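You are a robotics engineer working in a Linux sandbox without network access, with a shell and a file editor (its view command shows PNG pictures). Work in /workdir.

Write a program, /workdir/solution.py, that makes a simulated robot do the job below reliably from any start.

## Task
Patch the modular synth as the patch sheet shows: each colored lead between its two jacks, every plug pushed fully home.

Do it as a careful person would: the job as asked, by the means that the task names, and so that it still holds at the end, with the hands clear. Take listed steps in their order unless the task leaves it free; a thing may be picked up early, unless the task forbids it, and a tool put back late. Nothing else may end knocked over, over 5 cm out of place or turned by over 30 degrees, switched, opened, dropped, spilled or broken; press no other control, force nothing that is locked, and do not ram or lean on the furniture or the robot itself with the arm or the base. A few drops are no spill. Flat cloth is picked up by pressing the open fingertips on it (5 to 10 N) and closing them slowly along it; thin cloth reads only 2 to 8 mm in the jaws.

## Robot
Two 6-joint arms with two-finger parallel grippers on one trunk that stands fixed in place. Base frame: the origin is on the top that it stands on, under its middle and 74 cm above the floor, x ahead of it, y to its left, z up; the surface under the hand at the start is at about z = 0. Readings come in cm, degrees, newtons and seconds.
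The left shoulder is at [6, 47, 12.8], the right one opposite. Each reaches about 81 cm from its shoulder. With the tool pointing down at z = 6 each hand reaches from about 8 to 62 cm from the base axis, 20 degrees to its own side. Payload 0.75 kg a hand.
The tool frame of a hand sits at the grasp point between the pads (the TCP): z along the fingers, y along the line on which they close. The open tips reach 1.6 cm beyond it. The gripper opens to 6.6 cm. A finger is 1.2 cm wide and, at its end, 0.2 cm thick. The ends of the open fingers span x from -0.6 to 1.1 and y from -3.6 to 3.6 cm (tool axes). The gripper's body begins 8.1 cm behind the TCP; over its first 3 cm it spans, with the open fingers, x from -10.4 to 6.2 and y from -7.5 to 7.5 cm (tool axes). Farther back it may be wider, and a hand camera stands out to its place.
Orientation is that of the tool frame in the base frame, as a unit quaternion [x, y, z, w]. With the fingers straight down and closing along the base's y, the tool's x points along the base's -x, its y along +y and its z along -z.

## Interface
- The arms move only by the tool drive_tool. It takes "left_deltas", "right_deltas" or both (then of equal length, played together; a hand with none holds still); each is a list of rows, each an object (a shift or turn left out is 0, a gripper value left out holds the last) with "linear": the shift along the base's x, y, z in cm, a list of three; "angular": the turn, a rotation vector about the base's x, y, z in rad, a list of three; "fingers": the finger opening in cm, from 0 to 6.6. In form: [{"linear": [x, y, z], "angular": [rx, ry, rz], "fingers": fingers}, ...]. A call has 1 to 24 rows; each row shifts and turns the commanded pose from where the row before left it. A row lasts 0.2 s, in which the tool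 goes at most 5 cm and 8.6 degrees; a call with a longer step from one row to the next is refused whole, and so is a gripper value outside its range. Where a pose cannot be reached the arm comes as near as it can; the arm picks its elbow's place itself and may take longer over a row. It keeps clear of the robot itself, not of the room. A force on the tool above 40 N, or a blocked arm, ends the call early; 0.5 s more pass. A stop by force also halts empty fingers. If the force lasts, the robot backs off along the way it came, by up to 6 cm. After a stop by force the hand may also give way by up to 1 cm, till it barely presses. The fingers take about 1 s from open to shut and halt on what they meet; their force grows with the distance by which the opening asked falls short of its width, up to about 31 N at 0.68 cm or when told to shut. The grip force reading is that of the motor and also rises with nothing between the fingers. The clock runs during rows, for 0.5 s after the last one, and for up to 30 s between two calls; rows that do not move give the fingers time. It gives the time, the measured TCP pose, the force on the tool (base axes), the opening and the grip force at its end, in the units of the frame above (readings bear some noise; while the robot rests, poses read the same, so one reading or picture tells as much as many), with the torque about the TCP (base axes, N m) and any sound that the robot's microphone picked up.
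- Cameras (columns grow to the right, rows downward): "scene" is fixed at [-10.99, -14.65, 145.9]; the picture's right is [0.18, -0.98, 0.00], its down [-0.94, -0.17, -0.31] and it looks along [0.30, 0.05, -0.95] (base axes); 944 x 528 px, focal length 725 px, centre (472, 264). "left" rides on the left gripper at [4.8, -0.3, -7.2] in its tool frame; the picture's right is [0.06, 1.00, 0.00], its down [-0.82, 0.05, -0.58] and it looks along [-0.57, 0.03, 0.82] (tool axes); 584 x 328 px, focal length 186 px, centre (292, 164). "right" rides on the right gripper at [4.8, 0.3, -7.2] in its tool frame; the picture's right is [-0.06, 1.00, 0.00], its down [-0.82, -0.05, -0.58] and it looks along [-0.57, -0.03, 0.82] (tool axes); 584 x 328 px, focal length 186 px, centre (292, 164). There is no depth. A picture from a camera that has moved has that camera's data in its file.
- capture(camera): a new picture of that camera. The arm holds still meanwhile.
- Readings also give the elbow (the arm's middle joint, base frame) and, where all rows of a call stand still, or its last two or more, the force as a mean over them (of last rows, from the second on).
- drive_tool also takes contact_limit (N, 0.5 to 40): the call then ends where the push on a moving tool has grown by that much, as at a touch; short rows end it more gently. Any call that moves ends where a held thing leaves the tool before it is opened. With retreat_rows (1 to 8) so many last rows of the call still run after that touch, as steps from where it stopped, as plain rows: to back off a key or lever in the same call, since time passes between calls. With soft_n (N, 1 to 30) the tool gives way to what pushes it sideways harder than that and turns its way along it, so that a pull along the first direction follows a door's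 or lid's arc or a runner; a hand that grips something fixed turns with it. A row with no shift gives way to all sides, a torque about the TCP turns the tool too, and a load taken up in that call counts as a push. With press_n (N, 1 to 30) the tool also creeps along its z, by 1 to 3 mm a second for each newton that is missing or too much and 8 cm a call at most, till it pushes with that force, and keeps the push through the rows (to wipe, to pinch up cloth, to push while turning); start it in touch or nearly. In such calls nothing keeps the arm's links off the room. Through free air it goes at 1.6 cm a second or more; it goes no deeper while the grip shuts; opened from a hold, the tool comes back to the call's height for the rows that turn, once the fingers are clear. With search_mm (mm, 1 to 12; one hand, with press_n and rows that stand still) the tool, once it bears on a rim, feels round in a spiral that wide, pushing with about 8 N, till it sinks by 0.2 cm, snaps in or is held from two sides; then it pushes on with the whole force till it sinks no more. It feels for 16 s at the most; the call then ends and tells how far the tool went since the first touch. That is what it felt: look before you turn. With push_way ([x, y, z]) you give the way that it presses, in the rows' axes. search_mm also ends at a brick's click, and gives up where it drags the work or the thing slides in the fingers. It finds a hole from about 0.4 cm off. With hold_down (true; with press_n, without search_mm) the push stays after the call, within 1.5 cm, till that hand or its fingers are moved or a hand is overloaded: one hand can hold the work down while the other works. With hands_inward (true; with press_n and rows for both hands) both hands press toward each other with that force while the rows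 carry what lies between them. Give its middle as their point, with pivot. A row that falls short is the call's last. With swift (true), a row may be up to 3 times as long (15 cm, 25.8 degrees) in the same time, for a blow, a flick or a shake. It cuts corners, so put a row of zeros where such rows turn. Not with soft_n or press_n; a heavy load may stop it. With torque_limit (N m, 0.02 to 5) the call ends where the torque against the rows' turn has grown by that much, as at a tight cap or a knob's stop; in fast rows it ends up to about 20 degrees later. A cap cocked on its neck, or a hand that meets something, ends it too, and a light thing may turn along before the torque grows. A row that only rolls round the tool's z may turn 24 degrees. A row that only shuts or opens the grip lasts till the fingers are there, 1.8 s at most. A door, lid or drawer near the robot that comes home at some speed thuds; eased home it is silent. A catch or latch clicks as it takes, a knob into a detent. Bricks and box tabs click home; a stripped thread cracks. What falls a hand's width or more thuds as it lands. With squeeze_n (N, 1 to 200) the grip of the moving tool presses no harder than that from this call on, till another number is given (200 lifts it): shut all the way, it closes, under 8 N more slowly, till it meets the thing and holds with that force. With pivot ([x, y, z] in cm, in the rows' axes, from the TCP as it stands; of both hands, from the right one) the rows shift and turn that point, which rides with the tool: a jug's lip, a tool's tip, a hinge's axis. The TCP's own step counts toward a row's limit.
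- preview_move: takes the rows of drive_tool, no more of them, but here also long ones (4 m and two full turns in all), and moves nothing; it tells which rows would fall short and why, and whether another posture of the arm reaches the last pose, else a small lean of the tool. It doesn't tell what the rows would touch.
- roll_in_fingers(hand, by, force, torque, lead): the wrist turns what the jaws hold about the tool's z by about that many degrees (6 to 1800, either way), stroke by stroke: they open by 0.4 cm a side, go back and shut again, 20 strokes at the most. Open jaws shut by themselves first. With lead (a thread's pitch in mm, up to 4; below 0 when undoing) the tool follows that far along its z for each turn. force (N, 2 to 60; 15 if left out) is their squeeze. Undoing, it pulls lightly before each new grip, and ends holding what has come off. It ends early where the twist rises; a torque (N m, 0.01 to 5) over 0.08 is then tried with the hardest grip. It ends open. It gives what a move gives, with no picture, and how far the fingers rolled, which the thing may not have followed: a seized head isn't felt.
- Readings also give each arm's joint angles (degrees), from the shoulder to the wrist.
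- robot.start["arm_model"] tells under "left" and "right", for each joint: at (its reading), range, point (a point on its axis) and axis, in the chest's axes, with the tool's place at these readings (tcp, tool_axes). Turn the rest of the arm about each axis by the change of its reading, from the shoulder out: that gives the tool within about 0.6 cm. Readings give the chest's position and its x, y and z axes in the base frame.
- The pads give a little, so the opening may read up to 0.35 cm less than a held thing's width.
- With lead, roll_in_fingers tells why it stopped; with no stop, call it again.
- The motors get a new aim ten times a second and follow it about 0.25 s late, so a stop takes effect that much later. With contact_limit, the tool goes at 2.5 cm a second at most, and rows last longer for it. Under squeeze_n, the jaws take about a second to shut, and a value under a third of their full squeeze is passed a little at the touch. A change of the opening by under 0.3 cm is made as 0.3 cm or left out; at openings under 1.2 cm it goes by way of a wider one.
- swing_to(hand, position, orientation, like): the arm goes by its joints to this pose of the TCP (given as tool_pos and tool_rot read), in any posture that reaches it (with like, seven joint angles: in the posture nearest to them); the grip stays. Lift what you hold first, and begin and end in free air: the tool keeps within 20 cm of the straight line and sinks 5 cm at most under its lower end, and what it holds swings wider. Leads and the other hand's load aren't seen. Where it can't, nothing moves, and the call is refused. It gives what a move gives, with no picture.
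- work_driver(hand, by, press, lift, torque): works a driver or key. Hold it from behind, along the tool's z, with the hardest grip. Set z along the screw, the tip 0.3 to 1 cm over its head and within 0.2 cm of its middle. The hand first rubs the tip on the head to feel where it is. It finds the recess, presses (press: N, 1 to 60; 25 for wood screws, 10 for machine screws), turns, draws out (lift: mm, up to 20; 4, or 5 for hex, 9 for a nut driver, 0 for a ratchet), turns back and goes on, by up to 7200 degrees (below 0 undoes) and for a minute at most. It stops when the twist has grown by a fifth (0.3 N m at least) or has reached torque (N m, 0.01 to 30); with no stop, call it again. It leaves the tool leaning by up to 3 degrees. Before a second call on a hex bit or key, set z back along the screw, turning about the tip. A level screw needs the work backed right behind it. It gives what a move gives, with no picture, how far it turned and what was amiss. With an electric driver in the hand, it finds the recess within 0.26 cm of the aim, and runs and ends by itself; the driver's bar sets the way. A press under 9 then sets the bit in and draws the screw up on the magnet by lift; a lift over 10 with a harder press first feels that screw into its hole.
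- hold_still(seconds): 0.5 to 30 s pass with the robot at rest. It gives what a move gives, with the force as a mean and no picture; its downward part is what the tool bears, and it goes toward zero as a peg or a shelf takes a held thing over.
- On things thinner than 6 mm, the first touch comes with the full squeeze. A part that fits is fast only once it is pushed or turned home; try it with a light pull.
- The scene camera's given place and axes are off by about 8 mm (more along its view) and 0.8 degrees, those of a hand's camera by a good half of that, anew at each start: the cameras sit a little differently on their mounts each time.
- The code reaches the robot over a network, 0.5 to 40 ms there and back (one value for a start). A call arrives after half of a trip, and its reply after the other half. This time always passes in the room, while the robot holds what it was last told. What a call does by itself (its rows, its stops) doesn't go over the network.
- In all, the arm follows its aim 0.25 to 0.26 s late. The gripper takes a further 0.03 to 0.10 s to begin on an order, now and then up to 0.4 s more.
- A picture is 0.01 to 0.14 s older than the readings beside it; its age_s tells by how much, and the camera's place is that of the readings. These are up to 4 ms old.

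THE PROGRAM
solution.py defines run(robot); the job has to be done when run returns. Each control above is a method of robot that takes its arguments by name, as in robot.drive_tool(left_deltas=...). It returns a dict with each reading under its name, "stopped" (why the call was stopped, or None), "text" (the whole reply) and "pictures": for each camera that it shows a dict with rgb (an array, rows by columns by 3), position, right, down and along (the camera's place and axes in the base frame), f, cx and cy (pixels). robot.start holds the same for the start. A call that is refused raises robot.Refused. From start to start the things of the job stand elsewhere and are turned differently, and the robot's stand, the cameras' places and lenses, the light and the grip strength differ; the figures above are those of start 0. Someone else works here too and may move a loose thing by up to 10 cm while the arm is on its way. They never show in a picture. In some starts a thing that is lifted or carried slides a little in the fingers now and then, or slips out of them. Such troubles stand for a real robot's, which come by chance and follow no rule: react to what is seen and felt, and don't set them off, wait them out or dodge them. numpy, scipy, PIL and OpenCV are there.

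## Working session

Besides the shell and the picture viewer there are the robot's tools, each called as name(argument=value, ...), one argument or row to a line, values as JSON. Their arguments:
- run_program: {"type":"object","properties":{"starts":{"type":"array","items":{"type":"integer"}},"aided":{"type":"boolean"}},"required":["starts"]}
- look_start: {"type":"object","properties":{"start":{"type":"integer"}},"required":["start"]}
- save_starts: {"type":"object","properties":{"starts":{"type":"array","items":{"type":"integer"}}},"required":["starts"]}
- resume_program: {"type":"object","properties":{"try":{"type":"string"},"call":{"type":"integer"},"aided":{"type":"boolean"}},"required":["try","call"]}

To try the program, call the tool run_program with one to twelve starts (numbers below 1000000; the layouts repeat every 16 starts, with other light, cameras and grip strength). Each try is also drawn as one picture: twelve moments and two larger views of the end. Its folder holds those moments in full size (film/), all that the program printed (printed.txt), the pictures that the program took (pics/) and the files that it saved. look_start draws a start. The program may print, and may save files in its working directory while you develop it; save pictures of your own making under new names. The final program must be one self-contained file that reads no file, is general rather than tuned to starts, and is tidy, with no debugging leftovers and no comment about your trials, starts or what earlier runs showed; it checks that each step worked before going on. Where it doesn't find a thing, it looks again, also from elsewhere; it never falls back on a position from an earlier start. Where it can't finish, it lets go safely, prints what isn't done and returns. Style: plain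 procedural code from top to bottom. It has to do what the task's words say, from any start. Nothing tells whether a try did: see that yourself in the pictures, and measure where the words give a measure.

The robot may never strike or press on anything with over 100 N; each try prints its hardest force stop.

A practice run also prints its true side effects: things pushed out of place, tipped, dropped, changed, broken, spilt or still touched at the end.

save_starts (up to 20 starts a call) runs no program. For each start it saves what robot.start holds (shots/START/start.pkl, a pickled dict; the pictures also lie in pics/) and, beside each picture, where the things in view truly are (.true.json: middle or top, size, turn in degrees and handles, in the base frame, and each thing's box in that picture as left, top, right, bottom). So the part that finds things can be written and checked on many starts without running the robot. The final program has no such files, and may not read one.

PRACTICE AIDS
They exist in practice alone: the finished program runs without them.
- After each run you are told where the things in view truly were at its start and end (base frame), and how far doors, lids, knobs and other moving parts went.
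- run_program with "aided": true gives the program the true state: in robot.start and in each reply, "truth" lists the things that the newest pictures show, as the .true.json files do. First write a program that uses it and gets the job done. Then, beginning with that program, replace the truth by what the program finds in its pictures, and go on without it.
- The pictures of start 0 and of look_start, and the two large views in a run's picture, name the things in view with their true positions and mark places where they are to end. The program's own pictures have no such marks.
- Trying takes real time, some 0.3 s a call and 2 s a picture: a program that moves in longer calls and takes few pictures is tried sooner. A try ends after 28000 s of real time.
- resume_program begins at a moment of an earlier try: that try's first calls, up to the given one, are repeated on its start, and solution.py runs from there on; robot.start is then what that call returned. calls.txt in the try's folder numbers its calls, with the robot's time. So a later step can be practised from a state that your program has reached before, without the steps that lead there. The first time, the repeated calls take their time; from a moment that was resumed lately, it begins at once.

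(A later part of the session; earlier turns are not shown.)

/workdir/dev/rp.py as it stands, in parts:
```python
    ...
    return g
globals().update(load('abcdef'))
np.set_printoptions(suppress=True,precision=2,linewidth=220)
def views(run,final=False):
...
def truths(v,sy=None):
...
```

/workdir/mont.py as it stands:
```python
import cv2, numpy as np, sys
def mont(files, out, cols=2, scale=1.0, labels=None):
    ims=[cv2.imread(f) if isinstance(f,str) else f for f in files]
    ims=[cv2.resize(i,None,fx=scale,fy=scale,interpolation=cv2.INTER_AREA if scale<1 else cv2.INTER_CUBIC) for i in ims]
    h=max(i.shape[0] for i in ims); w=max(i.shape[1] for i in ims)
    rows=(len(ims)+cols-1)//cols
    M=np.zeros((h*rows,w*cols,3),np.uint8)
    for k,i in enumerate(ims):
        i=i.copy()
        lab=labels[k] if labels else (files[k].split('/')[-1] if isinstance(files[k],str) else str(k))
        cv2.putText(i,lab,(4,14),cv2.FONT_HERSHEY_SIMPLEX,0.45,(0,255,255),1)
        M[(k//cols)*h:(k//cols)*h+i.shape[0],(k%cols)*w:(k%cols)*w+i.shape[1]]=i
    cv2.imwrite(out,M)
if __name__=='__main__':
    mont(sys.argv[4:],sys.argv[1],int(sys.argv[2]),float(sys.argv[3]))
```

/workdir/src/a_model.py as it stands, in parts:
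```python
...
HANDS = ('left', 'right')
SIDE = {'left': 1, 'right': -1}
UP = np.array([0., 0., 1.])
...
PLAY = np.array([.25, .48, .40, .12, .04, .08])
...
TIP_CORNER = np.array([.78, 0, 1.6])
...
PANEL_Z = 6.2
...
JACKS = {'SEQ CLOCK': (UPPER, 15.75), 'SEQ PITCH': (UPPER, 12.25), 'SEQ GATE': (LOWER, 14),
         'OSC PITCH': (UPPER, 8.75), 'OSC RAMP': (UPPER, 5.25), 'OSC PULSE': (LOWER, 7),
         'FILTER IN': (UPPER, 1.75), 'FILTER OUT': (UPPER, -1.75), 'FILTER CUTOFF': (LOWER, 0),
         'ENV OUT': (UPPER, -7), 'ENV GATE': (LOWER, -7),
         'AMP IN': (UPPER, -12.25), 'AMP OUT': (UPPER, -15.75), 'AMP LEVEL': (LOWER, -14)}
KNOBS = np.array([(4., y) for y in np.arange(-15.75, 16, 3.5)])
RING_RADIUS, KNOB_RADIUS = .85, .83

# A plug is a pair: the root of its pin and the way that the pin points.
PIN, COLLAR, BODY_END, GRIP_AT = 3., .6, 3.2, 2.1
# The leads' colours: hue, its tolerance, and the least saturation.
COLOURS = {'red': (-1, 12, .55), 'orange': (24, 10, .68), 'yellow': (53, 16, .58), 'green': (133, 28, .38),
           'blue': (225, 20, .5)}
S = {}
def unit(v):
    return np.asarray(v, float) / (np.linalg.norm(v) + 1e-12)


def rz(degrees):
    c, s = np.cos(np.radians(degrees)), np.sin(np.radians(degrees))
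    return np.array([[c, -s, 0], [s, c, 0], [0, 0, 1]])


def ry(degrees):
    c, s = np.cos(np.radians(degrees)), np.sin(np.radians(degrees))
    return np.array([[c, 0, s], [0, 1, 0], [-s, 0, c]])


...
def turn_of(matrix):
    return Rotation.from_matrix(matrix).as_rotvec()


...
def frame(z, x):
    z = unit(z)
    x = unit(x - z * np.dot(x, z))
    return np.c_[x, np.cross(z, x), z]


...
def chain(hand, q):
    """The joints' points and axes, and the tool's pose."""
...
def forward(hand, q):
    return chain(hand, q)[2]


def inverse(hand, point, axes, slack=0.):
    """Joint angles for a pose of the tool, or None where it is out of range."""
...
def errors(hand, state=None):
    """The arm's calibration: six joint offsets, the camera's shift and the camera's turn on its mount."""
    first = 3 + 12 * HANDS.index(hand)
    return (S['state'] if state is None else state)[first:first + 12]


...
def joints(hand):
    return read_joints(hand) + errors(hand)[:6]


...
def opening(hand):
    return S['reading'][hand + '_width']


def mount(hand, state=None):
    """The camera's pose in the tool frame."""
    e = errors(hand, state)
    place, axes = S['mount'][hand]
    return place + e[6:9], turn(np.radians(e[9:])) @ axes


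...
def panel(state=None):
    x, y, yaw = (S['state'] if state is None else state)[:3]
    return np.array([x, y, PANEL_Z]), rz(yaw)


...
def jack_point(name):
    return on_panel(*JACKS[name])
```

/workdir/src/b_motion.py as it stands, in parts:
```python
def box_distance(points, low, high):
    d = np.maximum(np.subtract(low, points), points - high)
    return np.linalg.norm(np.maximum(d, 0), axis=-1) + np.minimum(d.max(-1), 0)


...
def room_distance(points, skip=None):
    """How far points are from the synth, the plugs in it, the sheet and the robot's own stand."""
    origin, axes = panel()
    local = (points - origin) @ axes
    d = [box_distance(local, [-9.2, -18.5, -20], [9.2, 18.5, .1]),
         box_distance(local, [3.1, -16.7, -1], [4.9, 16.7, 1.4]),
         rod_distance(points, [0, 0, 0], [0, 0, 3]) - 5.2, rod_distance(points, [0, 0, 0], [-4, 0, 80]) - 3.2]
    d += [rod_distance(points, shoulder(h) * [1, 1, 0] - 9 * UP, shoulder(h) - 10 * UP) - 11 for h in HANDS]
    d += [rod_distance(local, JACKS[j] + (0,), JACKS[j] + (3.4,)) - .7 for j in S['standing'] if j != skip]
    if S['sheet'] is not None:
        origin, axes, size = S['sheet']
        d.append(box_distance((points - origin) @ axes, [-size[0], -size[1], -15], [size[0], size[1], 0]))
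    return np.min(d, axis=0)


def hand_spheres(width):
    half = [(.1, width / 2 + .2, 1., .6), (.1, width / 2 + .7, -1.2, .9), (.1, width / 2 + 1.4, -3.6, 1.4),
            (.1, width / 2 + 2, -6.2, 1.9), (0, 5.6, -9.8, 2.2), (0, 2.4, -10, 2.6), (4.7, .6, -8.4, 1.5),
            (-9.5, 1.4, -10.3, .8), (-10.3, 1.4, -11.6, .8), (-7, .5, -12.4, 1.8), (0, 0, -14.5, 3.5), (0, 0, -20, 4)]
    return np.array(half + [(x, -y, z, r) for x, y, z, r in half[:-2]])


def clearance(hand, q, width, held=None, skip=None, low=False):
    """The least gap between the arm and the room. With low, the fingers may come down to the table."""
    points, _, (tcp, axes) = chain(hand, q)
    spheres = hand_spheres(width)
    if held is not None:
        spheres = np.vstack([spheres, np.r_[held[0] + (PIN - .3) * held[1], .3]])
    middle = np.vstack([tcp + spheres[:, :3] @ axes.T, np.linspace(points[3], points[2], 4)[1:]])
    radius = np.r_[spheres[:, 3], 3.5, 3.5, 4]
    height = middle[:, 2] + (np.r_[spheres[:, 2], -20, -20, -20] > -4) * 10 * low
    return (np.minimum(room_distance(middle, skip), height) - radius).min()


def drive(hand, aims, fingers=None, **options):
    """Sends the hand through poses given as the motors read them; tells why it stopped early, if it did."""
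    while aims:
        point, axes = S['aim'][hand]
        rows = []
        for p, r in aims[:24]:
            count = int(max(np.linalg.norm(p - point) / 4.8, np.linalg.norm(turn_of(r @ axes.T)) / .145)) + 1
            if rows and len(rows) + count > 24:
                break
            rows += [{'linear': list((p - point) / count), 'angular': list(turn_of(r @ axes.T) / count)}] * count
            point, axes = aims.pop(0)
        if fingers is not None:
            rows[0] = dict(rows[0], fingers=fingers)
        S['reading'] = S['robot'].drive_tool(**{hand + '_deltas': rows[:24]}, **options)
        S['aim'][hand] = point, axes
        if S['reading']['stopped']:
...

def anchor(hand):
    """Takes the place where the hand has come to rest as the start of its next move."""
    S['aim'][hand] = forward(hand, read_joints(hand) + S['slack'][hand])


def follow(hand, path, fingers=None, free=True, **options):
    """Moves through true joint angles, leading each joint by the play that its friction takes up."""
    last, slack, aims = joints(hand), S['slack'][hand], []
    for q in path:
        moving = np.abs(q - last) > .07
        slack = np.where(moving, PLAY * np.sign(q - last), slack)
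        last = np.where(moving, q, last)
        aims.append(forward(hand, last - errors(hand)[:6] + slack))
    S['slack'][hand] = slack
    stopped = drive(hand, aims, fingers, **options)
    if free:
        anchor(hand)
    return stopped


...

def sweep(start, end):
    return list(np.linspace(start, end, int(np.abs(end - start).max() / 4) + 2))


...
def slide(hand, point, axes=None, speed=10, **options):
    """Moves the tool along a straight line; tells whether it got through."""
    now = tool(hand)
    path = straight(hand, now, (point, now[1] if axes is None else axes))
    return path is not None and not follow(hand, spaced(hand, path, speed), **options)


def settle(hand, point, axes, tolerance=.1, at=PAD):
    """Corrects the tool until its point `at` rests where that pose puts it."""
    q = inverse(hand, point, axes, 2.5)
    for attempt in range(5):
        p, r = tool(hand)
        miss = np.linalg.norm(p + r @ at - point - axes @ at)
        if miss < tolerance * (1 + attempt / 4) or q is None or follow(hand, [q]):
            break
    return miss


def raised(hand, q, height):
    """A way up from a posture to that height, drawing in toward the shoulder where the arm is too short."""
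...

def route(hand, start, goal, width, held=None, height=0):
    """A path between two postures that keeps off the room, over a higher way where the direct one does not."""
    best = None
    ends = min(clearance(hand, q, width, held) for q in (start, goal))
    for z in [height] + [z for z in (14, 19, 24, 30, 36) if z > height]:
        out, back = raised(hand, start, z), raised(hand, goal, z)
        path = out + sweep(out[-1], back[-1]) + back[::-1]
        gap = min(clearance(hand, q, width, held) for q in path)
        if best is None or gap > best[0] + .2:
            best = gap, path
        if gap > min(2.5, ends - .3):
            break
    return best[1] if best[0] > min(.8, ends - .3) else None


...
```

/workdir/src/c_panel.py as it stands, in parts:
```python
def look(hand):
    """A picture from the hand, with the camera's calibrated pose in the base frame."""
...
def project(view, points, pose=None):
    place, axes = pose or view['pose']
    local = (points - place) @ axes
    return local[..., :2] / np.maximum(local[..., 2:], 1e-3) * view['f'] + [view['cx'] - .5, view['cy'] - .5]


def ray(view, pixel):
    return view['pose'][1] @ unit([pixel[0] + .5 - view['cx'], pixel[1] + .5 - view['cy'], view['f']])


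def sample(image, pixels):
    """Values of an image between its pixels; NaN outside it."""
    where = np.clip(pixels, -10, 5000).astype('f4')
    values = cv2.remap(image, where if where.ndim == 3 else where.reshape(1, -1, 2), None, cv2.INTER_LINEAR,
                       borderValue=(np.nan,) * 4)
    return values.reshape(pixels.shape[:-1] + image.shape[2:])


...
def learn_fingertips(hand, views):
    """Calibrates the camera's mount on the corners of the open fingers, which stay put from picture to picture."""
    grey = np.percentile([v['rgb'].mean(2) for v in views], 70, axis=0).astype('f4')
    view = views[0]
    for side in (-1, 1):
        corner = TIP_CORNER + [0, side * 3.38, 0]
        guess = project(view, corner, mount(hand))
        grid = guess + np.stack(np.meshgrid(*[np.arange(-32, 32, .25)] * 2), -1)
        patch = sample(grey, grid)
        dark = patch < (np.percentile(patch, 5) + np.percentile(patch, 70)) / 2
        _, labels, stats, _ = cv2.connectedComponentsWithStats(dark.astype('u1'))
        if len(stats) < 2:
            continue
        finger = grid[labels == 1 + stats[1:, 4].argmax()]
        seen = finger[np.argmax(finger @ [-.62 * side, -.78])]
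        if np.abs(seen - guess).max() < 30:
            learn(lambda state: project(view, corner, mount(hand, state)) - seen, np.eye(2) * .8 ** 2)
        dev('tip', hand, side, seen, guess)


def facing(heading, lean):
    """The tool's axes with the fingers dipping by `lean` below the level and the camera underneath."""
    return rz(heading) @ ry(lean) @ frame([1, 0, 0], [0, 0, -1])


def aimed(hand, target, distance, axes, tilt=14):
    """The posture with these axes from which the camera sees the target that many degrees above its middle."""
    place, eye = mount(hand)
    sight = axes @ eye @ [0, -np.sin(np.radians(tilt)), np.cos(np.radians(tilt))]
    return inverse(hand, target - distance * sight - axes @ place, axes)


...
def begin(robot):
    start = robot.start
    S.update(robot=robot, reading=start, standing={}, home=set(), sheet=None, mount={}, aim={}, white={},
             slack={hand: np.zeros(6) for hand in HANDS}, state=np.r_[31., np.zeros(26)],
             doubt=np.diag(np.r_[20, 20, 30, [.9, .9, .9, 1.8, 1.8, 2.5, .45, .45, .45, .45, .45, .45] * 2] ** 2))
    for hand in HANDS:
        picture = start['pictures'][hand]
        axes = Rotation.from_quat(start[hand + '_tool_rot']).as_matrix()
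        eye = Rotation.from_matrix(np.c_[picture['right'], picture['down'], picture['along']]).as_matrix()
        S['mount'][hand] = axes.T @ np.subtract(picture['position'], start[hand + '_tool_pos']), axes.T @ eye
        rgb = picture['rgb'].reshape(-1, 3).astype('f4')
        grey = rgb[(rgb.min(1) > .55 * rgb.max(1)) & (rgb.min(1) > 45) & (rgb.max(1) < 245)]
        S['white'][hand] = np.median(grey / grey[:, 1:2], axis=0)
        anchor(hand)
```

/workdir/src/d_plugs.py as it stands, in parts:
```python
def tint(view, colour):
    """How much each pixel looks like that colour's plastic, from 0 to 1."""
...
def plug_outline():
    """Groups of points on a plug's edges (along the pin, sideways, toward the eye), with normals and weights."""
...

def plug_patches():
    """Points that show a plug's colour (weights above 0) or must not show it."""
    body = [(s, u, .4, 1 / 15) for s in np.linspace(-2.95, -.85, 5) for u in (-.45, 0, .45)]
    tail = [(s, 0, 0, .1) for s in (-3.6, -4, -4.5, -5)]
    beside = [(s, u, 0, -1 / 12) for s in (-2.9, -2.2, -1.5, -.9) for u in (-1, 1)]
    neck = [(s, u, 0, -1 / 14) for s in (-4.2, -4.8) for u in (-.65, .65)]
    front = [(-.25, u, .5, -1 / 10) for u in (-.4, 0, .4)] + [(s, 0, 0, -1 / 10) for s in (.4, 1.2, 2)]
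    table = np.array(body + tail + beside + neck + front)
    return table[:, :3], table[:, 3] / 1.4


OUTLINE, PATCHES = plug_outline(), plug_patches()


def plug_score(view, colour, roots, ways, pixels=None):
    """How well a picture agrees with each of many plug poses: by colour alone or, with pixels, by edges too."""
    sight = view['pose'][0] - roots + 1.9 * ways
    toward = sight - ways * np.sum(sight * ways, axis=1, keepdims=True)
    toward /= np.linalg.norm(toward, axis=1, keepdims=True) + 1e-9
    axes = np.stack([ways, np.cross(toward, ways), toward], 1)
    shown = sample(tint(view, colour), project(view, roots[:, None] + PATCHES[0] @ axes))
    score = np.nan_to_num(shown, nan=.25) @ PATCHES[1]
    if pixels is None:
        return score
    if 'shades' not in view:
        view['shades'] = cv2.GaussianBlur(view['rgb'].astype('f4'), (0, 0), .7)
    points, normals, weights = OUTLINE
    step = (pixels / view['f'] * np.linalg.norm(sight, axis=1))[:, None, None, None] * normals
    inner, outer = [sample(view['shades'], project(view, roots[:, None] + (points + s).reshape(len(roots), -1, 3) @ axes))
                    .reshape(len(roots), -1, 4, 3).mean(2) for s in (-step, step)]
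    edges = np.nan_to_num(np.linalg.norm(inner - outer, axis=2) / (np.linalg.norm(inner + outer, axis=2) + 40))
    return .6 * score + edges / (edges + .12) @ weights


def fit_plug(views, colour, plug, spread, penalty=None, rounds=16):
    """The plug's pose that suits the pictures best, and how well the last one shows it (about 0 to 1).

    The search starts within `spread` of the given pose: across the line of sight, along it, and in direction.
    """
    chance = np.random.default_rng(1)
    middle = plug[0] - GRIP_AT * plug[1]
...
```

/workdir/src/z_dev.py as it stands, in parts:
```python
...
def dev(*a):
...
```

View /workdir/v/m.png

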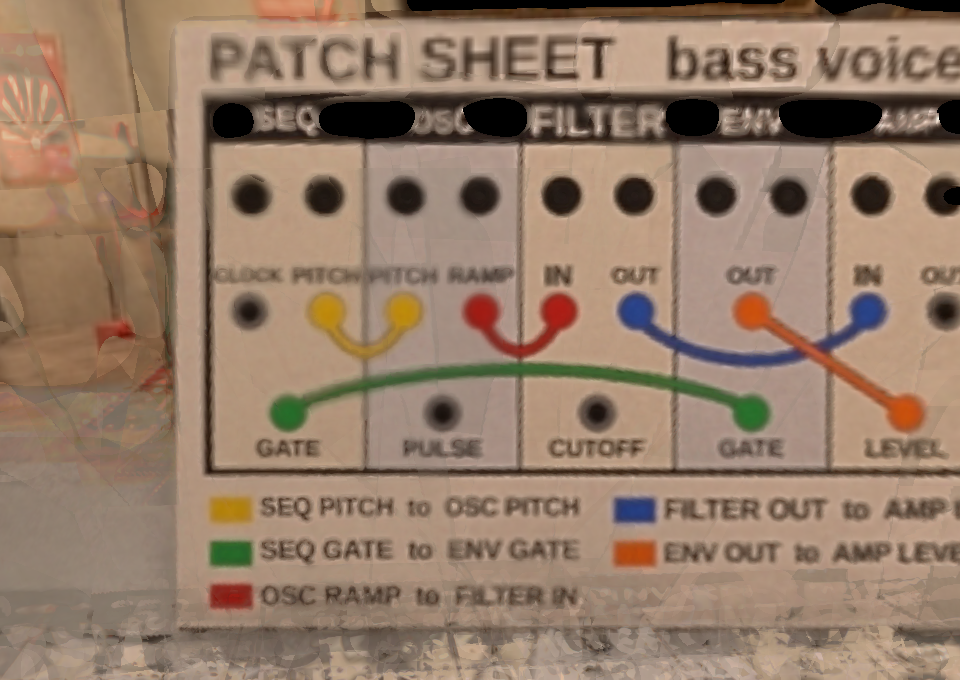

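```bash
cd /workdir && python3 - <<'E'
p='/workdir/src/b_motion.py'; s=open(p).read()
a=s.index("    if S['sheet'] is not None:"); b=s.index("def anchor(hand)")
s=s[:a]+'''    if S['sheet'] is not None:
        origin, axes = S['sheet']
        d.append(box_distance((points - origin) @ axes, [0, -21, -15], [31, 21, 0]))
    return np.min(d, axis=0)


def arm_spheres(hand, q, width):
    """Balls that fill the arm and the plug that it holds: middles, radii, and which ones may reach the table."""
    half = [(.1, width / 2 + .2, 1., .6), (.1, width / 2 + .7, -1.2, .9), (.1, width / 2 + 1.4, -3.6, 1.4),
            (.1, width / 2 + 2, -6.2, 1.9), (0, 5.6, -9.8, 2.2), (0, 2.4, -10, 2.6), (4.7, .6, -8.4, 1.5),
            (-9.5, 1.4, -10.3, .8), (-10.3, 1.4, -11.6, .8), (-7, .5, -12.4, 1.8)]
    balls = half + [(x, -y, z, r) for x, y, z, r in half] + [(0, 0, -14.5, 3.5), (0, 0, -20, 4)]
    if hand in S['held']:
        balls.append((*tip_of(S['held'][hand], -.3), .3))
    balls = np.array(balls)
    points, _, (tcp, axes) = chain(hand, q)
    return (np.vstack([tcp + balls[:, :3] @ axes.T, np.linspace(points[3], points[2], 5)[1:]]),
            np.r_[balls[:, 3], 3.5, 3.5, 3.5, 4], np.r_[balls[:, 2] > -4, np.zeros(4)])


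def cord_end(hand, q):
    return tip_of(in_room(forward(hand, q), S['held'][hand]), -7.2)


def clearance(hand, q, width=None, skip=None, low=False, partner=None):
    """The least gap between the arm and the room or the other arm, or the slack of the held lead if that is less.

    With low, the fingers may come down to the table; partner is the other arm's posture, if not its present one.
    """
    other = OTHER[hand]
    partner = joints(other) if partner is None else partner
    middles, radii, ends = arm_spheres(hand, q, opening(hand) if width is None else width)
    others, sizes, _ = arm_spheres(other, partner, opening(other))
    apart = (np.linalg.norm(middles[:, None] - others, axis=2) - sizes).min(1) - 1
    gap = (np.min([room_distance(middles, skip), middles[:, 2] + 10 * low * ends, apart], axis=0) - radii).min()
    if hand in S['held']:
        fixed = [jack_point(j) + 5 * UP for j in S['standing'] if S['standing'][j] == S['colour']]
        fixed += [cord_end(other, partner)] if other in S['held'] else []
        gap = min([gap] + [CORD - np.linalg.norm(cord_end(hand, q) - end) for end in fixed])
    return gap


def drive(aims, fingers=None, **options):
    """Sends hands through poses given as the motors read them; tells why they stopped early, if they did."""
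    rows = {hand: [] for hand in aims}
    for poses in zip(*aims.values()):
        steps = [(p - S['aim'][hand][0], turn_of(r @ S['aim'][hand][1].T)) for hand, (p, r) in zip(aims, poses)]
        count = int(max(max(np.linalg.norm(shift) / 4.8, np.linalg.norm(twist) / .145) for shift, twist in steps)) + 1
        for hand, pose, (shift, twist) in zip(aims, poses, steps):
            rows[hand] += [{'linear': list(shift / count), 'angular': list(twist / count)}] * count
            S['aim'][hand] = pose
    if fingers is not None:
        for hand in rows:
            rows[hand][0] = dict(rows[hand][0], fingers=fingers)
    for first in range(0, max(map(len, rows.values())), 24):
        S['reading'] = S['robot'].drive_tool(**{h + '_deltas': rows[h][first:first + 24] for h in rows}, **options)
        if S['reading']['stopped']:
            for hand in rows:
                anchor(hand)
            return S['reading']['stopped']
    return None


'''+s[b:]
a=s.index("def follow("); b=s.index("def sweep(")
s=s[:a]+'''def follow(paths, fingers=None, **options):
    """Moves arms through true joint angles, leading each joint by the play that its friction takes up."""
    aims = {hand: [] for hand in paths}
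    for hand, path in paths.items():
        last = joints(hand)
        for q in path:
            moving = np.abs(q - last) > .07
            S['slack'][hand] = np.where(moving, PLAY * np.sign(q - last), S['slack'][hand])
            last = np.where(moving, q, last)
            aims[hand].append(forward(hand, last - errors(hand)[:6] + S['slack'][hand]))
    stopped = drive(aims, fingers, **options)
    for hand in paths:
        anchor(hand)
    return not stopped


def grip(hand, width):
    drive({hand: [S['aim'][hand]]}, width)


def spaced(paths, speed):
    """Samples fine paths of equal length into rows, at that many cm a second, starting and ending gently."""
    steps = []
    for hand, path in paths.items():
        poses = [forward(hand, q) for q in path]
        steps.append([max(np.linalg.norm(b[0] - a[0]) / (speed * .2), np.linalg.norm(turn_of(b[1] @ a[1].T)) / .13,
                          np.abs(qb - qa).max() / 10, 1e-6) for a, b, qa, qb in zip(poses, poses[1:], path, path[1:])])
    times = np.r_[0, np.cumsum(np.max(steps, axis=0))]
    rates = np.r_[.5, np.ones(max(int(np.ceil(times[-1] - 1.2)), 0)), .5, .2]
    at = np.cumsum(rates) / rates.sum() * times[-1]
    return {hand: np.transpose([np.interp(at, times, column) for column in np.transpose(path)])
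            for hand, path in paths.items()}


'''+s[b:]
s=s.replace("return path is not None and not follow(hand, spaced(hand, path, speed), **options)","return path is not None and follow(spaced({hand: path}, speed), **options)")
s=s.replace("or q is None or follow(hand, [q]):","or q is None or not follow({hand: [q]}):")
a=s.index("def route(")
s=s[:a]+'''def route(hand, start, goal, width, height=0):
    """A path between two postures that keeps off the room, over a higher way where the direct one does not."""
    best = None
    ends = min(clearance(hand, q, width) for q in (start, goal))
    for z in [height] + [z for z in (14, 19, 24, 30, 36) if z > height]:
        out, back = raised(hand, start, z), raised(hand, goal, z)
        path = out + sweep(out[-1], back[-1]) + back[::-1]
        gap = min(clearance(hand, q, width) for q in path)
        if best is None or gap > best[0] + .2:
            best = gap, path
        if gap > min(2.5, ends - .3):
            break
    return best[1] if best[0] > min(.8, ends - .3) else None


def travel(hand, goal, fingers=None, speed=20, height=0):
    """Moves to a posture by a clear route; tells whether it got there."""
    if goal is None:
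        return False
    path = route(hand, joints(hand), goal, max(opening(hand), fingers or 0), height)
    return path is not None and follow(spaced({hand: path}, speed), fingers)


def together(goals, speed=12):
    """Moves both arms to their postures at once, if that way is clear; tells whether they got there."""
    if any(q is None for q in goals.values()):
        return False
    paths = {hand: np.linspace(joints(hand), goals[hand], 25) for hand in HANDS}
    gaps = [min(clearance(hand, paths[hand][k], partner=paths[OTHER[hand]][k]) for hand in HANDS) for k in range(25)]
    dev('together', min(gaps), gaps[0], gaps[-1])
    return min(gaps) > min(.8, gaps[0] - .3) and follow(spaced(paths, speed))


def park(hand):
    goal = inverse(hand, np.array([27, 48 * SIDE[hand], 27.]), frame([.25, 0, -1], [-1, 0, 0]))
    return np.abs(joints(hand) - goal).max() < 8 or travel(hand, goal, height=22)
'''
open(p,'w').write(s)

p='/workdir/src/a_model.py'; s=open(p).read()
s=s.replace("UP = np","OTHER = {'left': 'right', 'right': 'left'}\nUP = np")
s=s.replace("PIN, COLLAR, BODY_END, GRIP_AT = 3., .6, 3.2, 2.1","PIN, COLLAR, BODY_END, GRIP_AT, CORD = 3., .6, 3.2, 2.1, 34.")
s+='''

def tip_of(plug, beyond=0.):
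    return plug[0] + (PIN + beyond) * plug[1]


def middle_of(plug):
    return plug[0] - GRIP_AT * plug[1]


def in_tool(pose, plug):
    return pose[1].T @ (plug[0] - pose[0]), pose[1].T @ plug[1]


def in_room(pose, held):
    return pose[0] + pose[1] @ held[0], pose[1] @ held[1]
'''
open(p,'w').write(s)
p='/workdir/src/c_panel.py'; s=open(p).read()
s=s.replace("standing={}, home=set(), sheet=None,","standing={}, held={}, seen={}, colour=None, sheet=None,")
s=s.replace("        dev('tip', hand, side, seen, guess)\n","")
open(p,'w').write(s)

p='/workdir/src/d_plugs.py'; s=open(p).read()
a=s.index("def plug_patches"); 
s=s[:a]+'''def plug_patches():
    """Points on and around a plug, their part's number, and how much each part counts for or against its colour."""
    body = [(s, u, .4) for s in np.linspace(-2.95, -.85, 5) for u in (-.45, 0, .45)]
    tail = [(s, 0, 0) for s in (-3.6, -4, -4.5, -5)]
    beside = [(s, u, 0) for s in (-2.9, -2.2, -1.5, -.9) for u in (-1, 1)]
    neck = [(s, u, 0) for s in (-4.2, -4.8) for u in (-.65, .65)]
    front = [(-.25, u, .5) for u in (-.4, 0, .4)] + [(s, 0, 0) for s in (.4, 1.2, 2)]
    parts = body, tail, beside, neck, front
    member = np.repeat(np.eye(5), [len(part) for part in parts], axis=0)
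    return np.vstack(parts), member / member.sum(0), np.array([.72, .28, -.48, -.2, -.42])


OUTLINE, PATCHES = plug_outline(), plug_patches()


def plug_axes(view, roots, ways):
    toward = view['pose'][0] - roots
    toward -= ways * np.sum(toward * ways, axis=1, keepdims=True)
    toward /= np.linalg.norm(toward, axis=1, keepdims=True) + 1e-9
    return np.stack([ways, np.cross(toward, ways), toward], 1)


def plug_parts(view, colour, roots, ways):
    """For each of many plug poses, how much of the colour shows on each of its parts."""
    shown = sample(tint(view, colour), project(view, roots[:, None] + PATCHES[0] @ plug_axes(view, roots, ways)))
    return np.nan_to_num(shown, nan=.25) @ PATCHES[1]


def plug_quality(view, colour, plug):
    """How clearly a picture shows the plug in that pose, from 0 to 1."""
    body, tail, beside, neck, front = plug_parts(view, colour, plug[0][None], plug[1][None])[0]
    return min(body, tail + .4, 1.1 - beside, 1.3 - neck, 1.1 - front)


def plug_score(view, colour, roots, ways, pixels):
    """How well colours and edges (compared that many pixels to either side) agree with each of many plug poses."""
    if 'shades' not in view:
        view['shades'] = cv2.GaussianBlur(view['rgb'].astype('f4'), (0, 0), .7)
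    points, normals, weights = OUTLINE
    axes = plug_axes(view, roots, ways)
    step = (pixels / view['f'] * np.linalg.norm(view['pose'][0] - roots, axis=1))[:, None, None, None] * normals
    inner, outer = [sample(view['shades'], project(view, roots[:, None] + p.reshape(len(roots), -1, 3) @ axes))
                    .reshape(len(roots), -1, 4, 3).mean(2) for p in (points - step, points + step)]
    edges = np.nan_to_num(np.linalg.norm(inner - outer, axis=2) / (np.linalg.norm(inner + outer, axis=2) + 40))
    return .6 * plug_parts(view, colour, roots, ways) @ PATCHES[2] + edges / (edges + .12) @ weights


def climb(score_of, spread, rounds):
    """The best-scoring numbers near zero, by drawing from a cloud that closes in on the best ones."""
    chance = np.random.default_rng(1)
    mean, shape = np.zeros(len(spread)), np.diag(spread) ** 2
    for k in range(rounds):
        tries = chance.multivariate_normal(mean, shape, 300 if k else 1200)
        tries[0] = mean
        best = tries[np.argsort(-score_of(tries, k))[:30]]
        shape = .25 * shape + .75 * (best - mean).T @ (best - mean) / len(best) + 1e-8 * np.eye(len(mean))
        mean = best.mean(0)
    return mean


def fit_plug(views, colour, plug, spread, penalty, rounds=16):
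    """The plug's pose that suits the pictures best, and how clearly the last one shows it.

    The search starts within `spread` of the given pose: across the line of sight, along it, and in direction.
    """
    sight = frame(middle_of(plug) - views[-1]['pose'][0], np.array([.36, .48, .8]))
    turns = frame(plug[1], np.array([.8, .36, .48]))[:, :2]

    def poses(tries):
        ways = plug[1] + tries[..., 3:] @ turns.T
        ways /= np.linalg.norm(ways, axis=-1, keepdims=True)
        return middle_of(plug) + tries[..., :3] @ sight.T + GRIP_AT * ways, ways

    def score_of(tries, k):
        return sum(plug_score(v, colour, *poses(tries), max(3 - k / 3, 1.)) for v in views) - penalty(*poses(tries))

    found = poses(climb(score_of, np.repeat(spread, (2, 1, 2)), rounds))
    return found, plug_quality(views[-1], colour, found)


def unrest(roots, ways):
    """A penalty for poses in which a plug does not rest on the table or the panel, or does not lie flat."""
    origin, axes = panel()
    floor = PANEL_Z * np.all(np.abs((roots - 1.5 * ways - origin) @ axes)[:, :2] < [9.2, 18.5], axis=1)
    rise, belly = ways[:, 2], .7 * np.sqrt(1.0001 - ways[:, 2] ** 2)
    gap = roots[:, 2] - floor + np.min([PIN * rise - .1, -belly, -BODY_END * rise - belly], axis=0)
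    return np.minimum(.1 * gap ** 2, .06) + .1 * np.clip(-gap - .6, 0, 20) + np.minimum(rise ** 2, .03)


def unhidden(view, pixels):
    """Which of these pixels lie in the picture and clear of the hand's own fingers."""
    (x0, y0), (x1, y1) = project(view, TIP_CORNER + np.outer([-.5, .5], [0, view['width'], 0]), mount(view['hand']))
    x, y = pixels[..., 0], pixels[..., 1]
    outward = np.maximum(x0 - x, x - x1)
    below = y - np.where(x < view['cx'], y0, y1)
    return ((below < np.minimum(.28 * outward, 34) - 2) | (outward < .15 * np.maximum(below, 0) - 2)) & (
        (x > 0) & (x < 2 * view['cx'] - 1) & (y > 0) & (y < 2 * view['cy'] - 1))


def believable(view, plug):
    """Whether a plug could be seen there: on the table, side on, unhidden, and not a spot printed on the sheet."""
    eye, middle = view['pose'][0], middle_of(plug)
    sight = unit(middle - eye)
    if S['sheet'] is not None:
        origin, axes = S['sheet']
        start, way = (eye - origin) @ axes, sight @ axes
        hit = start - way * start[2] / min(way[2], -1e-3)
        if 0 < hit[0] < 31 and abs(hit[1]) < 21 and np.linalg.norm(hit - start) < 1.35 * np.linalg.norm(middle - eye):
            return False
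    return (0 < middle[0] < 66 and abs(middle[1]) < 68 and -.5 < middle[2] < 20 and abs(sight @ plug[1]) < .87
            and 7 < np.linalg.norm(middle - eye) < 52 and room_distance(middle[None])[0] > -.3
            and unhidden(view, project(view, plug[0] - np.outer([.2, 3.4], plug[1]))).all())


def spot_plugs(view, colour):
    """The loose plugs of that colour in a picture, the clearest first."""
    thickness = cv2.distanceTransform((tint(view, colour) > .5).astype('u1'), cv2.DIST_L2, 5)
    thickness = cv2.GaussianBlur(thickness, (0, 0), 1)
    rows, columns = np.nonzero((thickness >= cv2.dilate(thickness, np.ones((7, 7)))) & (thickness > 1.8))
    chance, eye, seeds = np.random.default_rng(0), view['pose'][0], []
    for k in np.argsort(-thickness[rows, columns])[:60]:
        sight = ray(view, (columns[k], rows[k]))
        ranges = .7 * view['f'] / thickness[rows[k], columns[k]] / (sight @ view['pose'][1][:, 2])
        ranges *= np.exp(chance.normal(0, .2, 1500))
        ways = chance.normal(0, 1, (1500, 3))
        if sight[2] < -.2:
            ranges[:600], ways[:600, 2] = (.7 - eye[2]) / sight[2], 0
        ways /= np.linalg.norm(ways, axis=1, keepdims=True)
        roots = eye + ranges[:, None] * sight + chance.uniform(1.1, 2.7, (1500, 1)) * ways
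        scores = plug_parts(view, colour, roots, ways) @ PATCHES[2] - unrest(roots, ways) - (np.abs(ways @ sight) > .85)
        seed = roots[scores.argmax()], ways[scores.argmax()]
        if scores.max() > .5 and 0 < seed[0][0] < 70 and abs(seed[0][1]) < 72 and seed[0][2] < 24:
            seeds.append((scores.max(), seed))
    found = []
    for _, plug in sorted(seeds, key=lambda seed: -seed[0])[:8]:
        if all(np.linalg.norm(np.cross(middle_of(p) - eye, unit(middle_of(plug) - eye))) > 1.3 for _, p in found):
            plug, quality = fit_plug([view], colour, plug, (.15, .05 * np.linalg.norm(plug[0] - eye), .15), unrest, 12)
            if quality > .72 and believable(view, plug):
                found.append((quality, plug))
    return [plug for _, plug in sorted(found, key=lambda item: -item[0])]
'''
open(p,'w').write(s)
E
cat > src/e_sheet.py <<'E'


def sheet_points(places, marks):
    """Where marks on the card's face (up its slope, to the left) lie for each place of its foot (x, y, yaw)."""
    c, s = np.cos(np.radians(places[:, 2:])), np.sin(np.radians(places[:, 2:]))
    back, left = marks[:, 0] * np.sin(SHEET_LEAN), marks[:, 1]
    return np.stack([places[:, :1] + c * back - s * left, places[:, 1:2] + s * back + c * left,
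                     marks[:, 0] * np.cos(SHEET_LEAN) + 0 * c], -1)


def read_sheet(views):
    """Finds the sheet and reads which two jacks each colour joins; None unless the reading is unambiguous."""
    dots = np.vstack([list(JACKS.values()), KNOBS]) * SHEET_SCALE + [SHEET_MIDDLE, 0]
    marks = np.vstack([dots, dots + [1.2, .7], dots - [1.3, .3], dots + [0, 1.4], dots - [0, 1.4]])
    inks = [np.log(cv2.GaussianBlur((v['rgb'] / S['white'][v['hand']]).min(2), (0, 0), 1) + 15).astype('f4')
            for v in views]

    def score_of(places):
        score = 0
        for view, ink in zip(views, inks):
            pixels = project(view, sheet_points(places, marks))
            values = np.where(unhidden(view, pixels), sample(ink, pixels), np.nan).reshape(len(places), 5, -1)
            score = score + np.nan_to_num(np.tanh(values[:, 1:] - values[:, :1])).mean((1, 2))
        return score

    seeds = []
    for yaw in range(-21, 22, 3):
        grid = np.stack(np.meshgrid(np.arange(40, 59, .7), np.arange(-24, 24, .6), [yaw]), -1).reshape(-1, 3)
        scores = score_of(grid)
        seeds.append((scores.max(), tuple(grid[scores.argmax()])))
    places = np.array([seed + climb(lambda tries, k: score_of(seed + tries), (.5, .4, 2), 6)
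                       for _, seed in sorted(seeds)[-3:]])
    place = places[score_of(places).argmax()]
    dev('sheet', place, score_of(places) / len(views))
    ring = np.array([rz(a)[:2, 0] for a in range(0, 360, 45)]) * .5
    spots = sheet_points(place[None], (dots[:len(JACKS), None] + ring).reshape(-1, 2)).reshape(len(JACKS), -1, 3)
    shown = [unhidden(view, project(view, spots)) for view in views]
    patch = {}
    for colour in COLOURS:
        cover = sum(np.nan_to_num(sample(tint(v, colour), project(v, spots))) * s for v, s in zip(views, shown)).sum(1)
        cover = cover / np.maximum(np.sum(shown, axis=(0, 2)), 4)
        patch[colour] = sorted((jack for jack, share in zip(JACKS, cover) if share > .55), key=lambda j: -JACKS[j][1])
    if any(len(pair) != 2 for pair in patch.values()):
        return None
    S['sheet'] = np.r_[place[:2], 0], rz(place[2]) @ ry(np.degrees(SHEET_LEAN) - 90)
    return patch


def view_sheet(hand, heading, aside):
    for distance in (33, 29, 25):
        target = np.array([55, S['state'][1] / 2 + aside, 15])
        goal = aimed(hand, target, distance, facing(-SIDE[hand] * heading, 28), 25)
        if goal is not None and clearance(hand, goal, 6.6) > 2.5 and travel(hand, goal, 6.6):
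            return [look(hand)]
    return []
E
python3 - <<'E'
p='/workdir/src/a_model.py'; s=open(p).read()
s=s.replace("RING_RADIUS, KNOB_RADIUS = .85, .83\n","""RING_RADIUS, KNOB_RADIUS = .85, .83
# The sheet leans back and shows the panel's layout at this scale, with its middle this far up the slope.
SHEET_LEAN, SHEET_SCALE, SHEET_MIDDLE = np.radians(30), 1.1, 17.55
""")
open(p,'w').write(s)
E
cat > t15.py <<'E'
from dev.rp import *
import dev.rp as rp, time
read_sheet.__globals__['dev']=print
for run in ('012_start3','012_start5','012_start0','012_start14'):
    V=list(views(run,True)); t=time.time()
    print(read_sheet([V[4],V[6],V[-2],V[-3],V[-4]]),time.time()-t, S['sheet'])
    S['held']={}
    n=0
    for v in V:
      for c in COLOURS:
        for p in spot_plugs(v,c):
            e=min([np.linalg.norm(x[1]-p[0]+.1*p[1]) for x in truths(v) if x[0]==c] or [99])
            n+=1
            if e>1: print('   false',v['call'],c,p[0],e,plug_quality(v,c,p))
    print(n)
E
sed -i "s/load('abcdef')/load('abcde')/" dev/rp.py; python3 t15.py
```

```text
sheet [47.8   4.05  0.37] [0.48 0.48 0.48]
{'red': ['OSC RAMP', 'FILTER IN'], 'orange': ['ENV OUT', 'AMP LEVEL'], 'yellow': ['SEQ PITCH', 'OSC PITCH'], 'green': ['SEQ GATE', 'ENV GATE'], 'blue': ['FILTER OUT', 'AMP IN']} 2.809960126876831 (array([47.8 ,  4.05,  0.  ]), array([[ 0.5 , -0.01, -0.87],
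       [ 0.  ,  1.  , -0.01],
       [ 0.87,  0.  ,  0.5 ]]))
   false 7 orange [48.49 49.44  0.63] 1.5966523657789178 0.8500000000000001
   false 11 blue [27.43 53.17  0.66] 1.1295310747508027 0.8500000000000001
   false 13 orange [38.28 -6.25 15.4 ] 59.69152431143663 0.7767575303713481
   false 15 red [62.87 29.79  7.18] 64.5978325917754 0.8722471853097279
   false 15 orange [46.81 46.05  0.58] 5.147095591877863 0.8160311645517747
   false 15 orange [43.14 50.16  2.98] 4.3130974122426835 0.8062628542383512
   false 20 orange [40.11 12.62 14.64] 41.56639748353086 0.8309934337933859
   false 22 orange [ 63.74 -18.79  19.03] 73.2804864027129 0.7888900965452195
   false 24 red [48.1  44.58 17.88] 72.67347641145543 0.8000983525067569
   false 24 orange [36.1  18.64 11.99] 36.43528268329953 0.8923613786697387
18
sheet [48.77 -5.64 -1.79] [0.52 0.52 0.52]
{'red': ['OSC RAMP', 'FILTER IN'], 'orange': ['ENV OUT', 'AMP LEVEL'], 'yellow': ['SEQ PITCH', 'OSC PITCH'], 'green': ['SEQ GATE', 'ENV GATE'], 'blue': ['FILTER OUT', 'AMP IN']} 2.714545249938965 (array([48.77, -5.64,  0.  ]), array([[ 0.5 ,  0.03, -0.87],
       [-0.02,  1.  ,  0.03],
       [ 0.87,  0.  ,  0.5 ]]))
   false 5 orange [34.29 -3.71 18.  ] 46.862918566150164 0.9034096732735635
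   false 5 orange [33.04 -8.93 17.86] 51.744589526475295 0.898186880350113
   false 9 green [ 25.53 -34.36   8.25] 16.493928608273286 0.8735997864110687
   false 13 orange [ 37.96 -15.48  16.75] 56.3985008020496 0.9482789158821106
   false 13 orange [ 26.32 -10.84  13.86] 54.63102490554222 0.8391120687127114
   false 17 orange [ 28.53 -34.9   12.84] 76.04855047419979 0.9003328934311867
   false 17 orange [ 35.33 -35.08  13.61] 74.87400327114317 0.8858305176099143
   false 17 orange [ 29.2  -24.55  16.59] 66.87968521288259 0.7860130744054914
   false 22 orange [35.55  3.   14.95] 39.391668605490594 0.8462607145309448
   false 26 orange [55.18 16.66  8.84] 22.219111991452426 0.9048743605613708
   false 28 orange [ 37.48 -29.49  18.49] 70.25845683699191 0.9285728196303049
   false 28 orange [ 57.97 -29.12  14.78] 67.85786949743537 0.8633390744527181
   false 32 orange [ 32.5  -21.31  15.08] 62.496988407945345 0.9896863261858623
24
sheet [ 47.98 -10.78   1.1 ] [0.54 0.54 0.54]
{'red': ['OSC RAMP', 'FILTER IN'], 'orange': ['ENV OUT', 'AMP LEVEL'], 'yellow': ['SEQ PITCH', 'OSC PITCH'], 'green': ['SEQ GATE', 'ENV GATE'], 'blue': ['FILTER OUT', 'AMP IN']} 3.0036911964416504 (array([ 47.98, -10.78,   0.  ]), array([[ 0.5 , -0.02, -0.87],
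       [ 0.01,  1.  , -0.02],
       [ 0.87,  0.  ,  0.5 ]]))
   false 3 blue [34.01 35.2   3.18] 3.108608632321575 0.9689826091130574
   false 5 orange [ 39.48 -15.01  16.39] 53.85537321434357 0.8868643085161845
   false 5 orange [ 40.63 -22.24  18.64] 61.101148589227556 0.7933412445941941
   false 5 orange [ 43.96 -17.21  19.43] 56.135039316821945 0.7920606141289075
   false 7 red [60.78 14.16 18.23] 68.06695821791129 0.8421909133593242
   false 9 red [ 53.74 -30.87  16.14] 34.883806918135946 0.7642581626772881
   false 9 orange [ 38.24 -20.09  11.12] 57.76902487852403 0.8704739987850189
   false 9 orange [ 34.89 -29.3   10.1 ] 67.20772930732822 0.8387224780395628
   false 13 orange [ 60.96 -34.47  20.66] 73.15187567147491 0.8164438776671887
   false 16 orange [ 28.34 -51.83   7.64] 90.32875697878227 0.9000995279289783
22
sheet [47.57 -4.23  2.04] [0.54 0.53 0.54]
{'red': ['OSC RAMP', 'FILTER IN'], 'orange': ['ENV OUT', 'AMP LEVEL'], 'yellow': ['SEQ PITCH', 'OSC PITCH'], 'green': ['SEQ GATE', 'ENV GATE'], 'blue': ['FILTER OUT', 'AMP IN']} 3.2090630531311035 (array([47.57, -4.23,  0.  ]), array([[ 0.5 , -0.04, -0.87],
       [ 0.02,  1.  , -0.03],
       [ 0.87,  0.  ,  0.5 ]]))
   false 5 orange [37.01 -7.15 17.34] 56.70749231333595 0.9573528687159221
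   false 5 orange [ 37.28 -24.06  13.43] 71.9895361454439 0.9195745423436166
   false 9 orange [ 33.92 -35.74   9.17] 83.45604612101286 0.7875064482912422
   false 13 orange [ 31.67 -18.97  12.49] 67.86641488937819 0.8938177965581418
   false 13 orange [ 39.56 -19.86  15.87] 68.14861943606076 0.8040753914043308
   false 22 orange [52.01 16.05 12.89] 32.8360407394108 0.8356648574272793
   false 22 orange [52.75 17.53 10.19] 30.559424341649216 0.7545777430137
   false 30 orange [36.6  10.77 11.43] 38.4023978064071 0.9480753103892008
18
```

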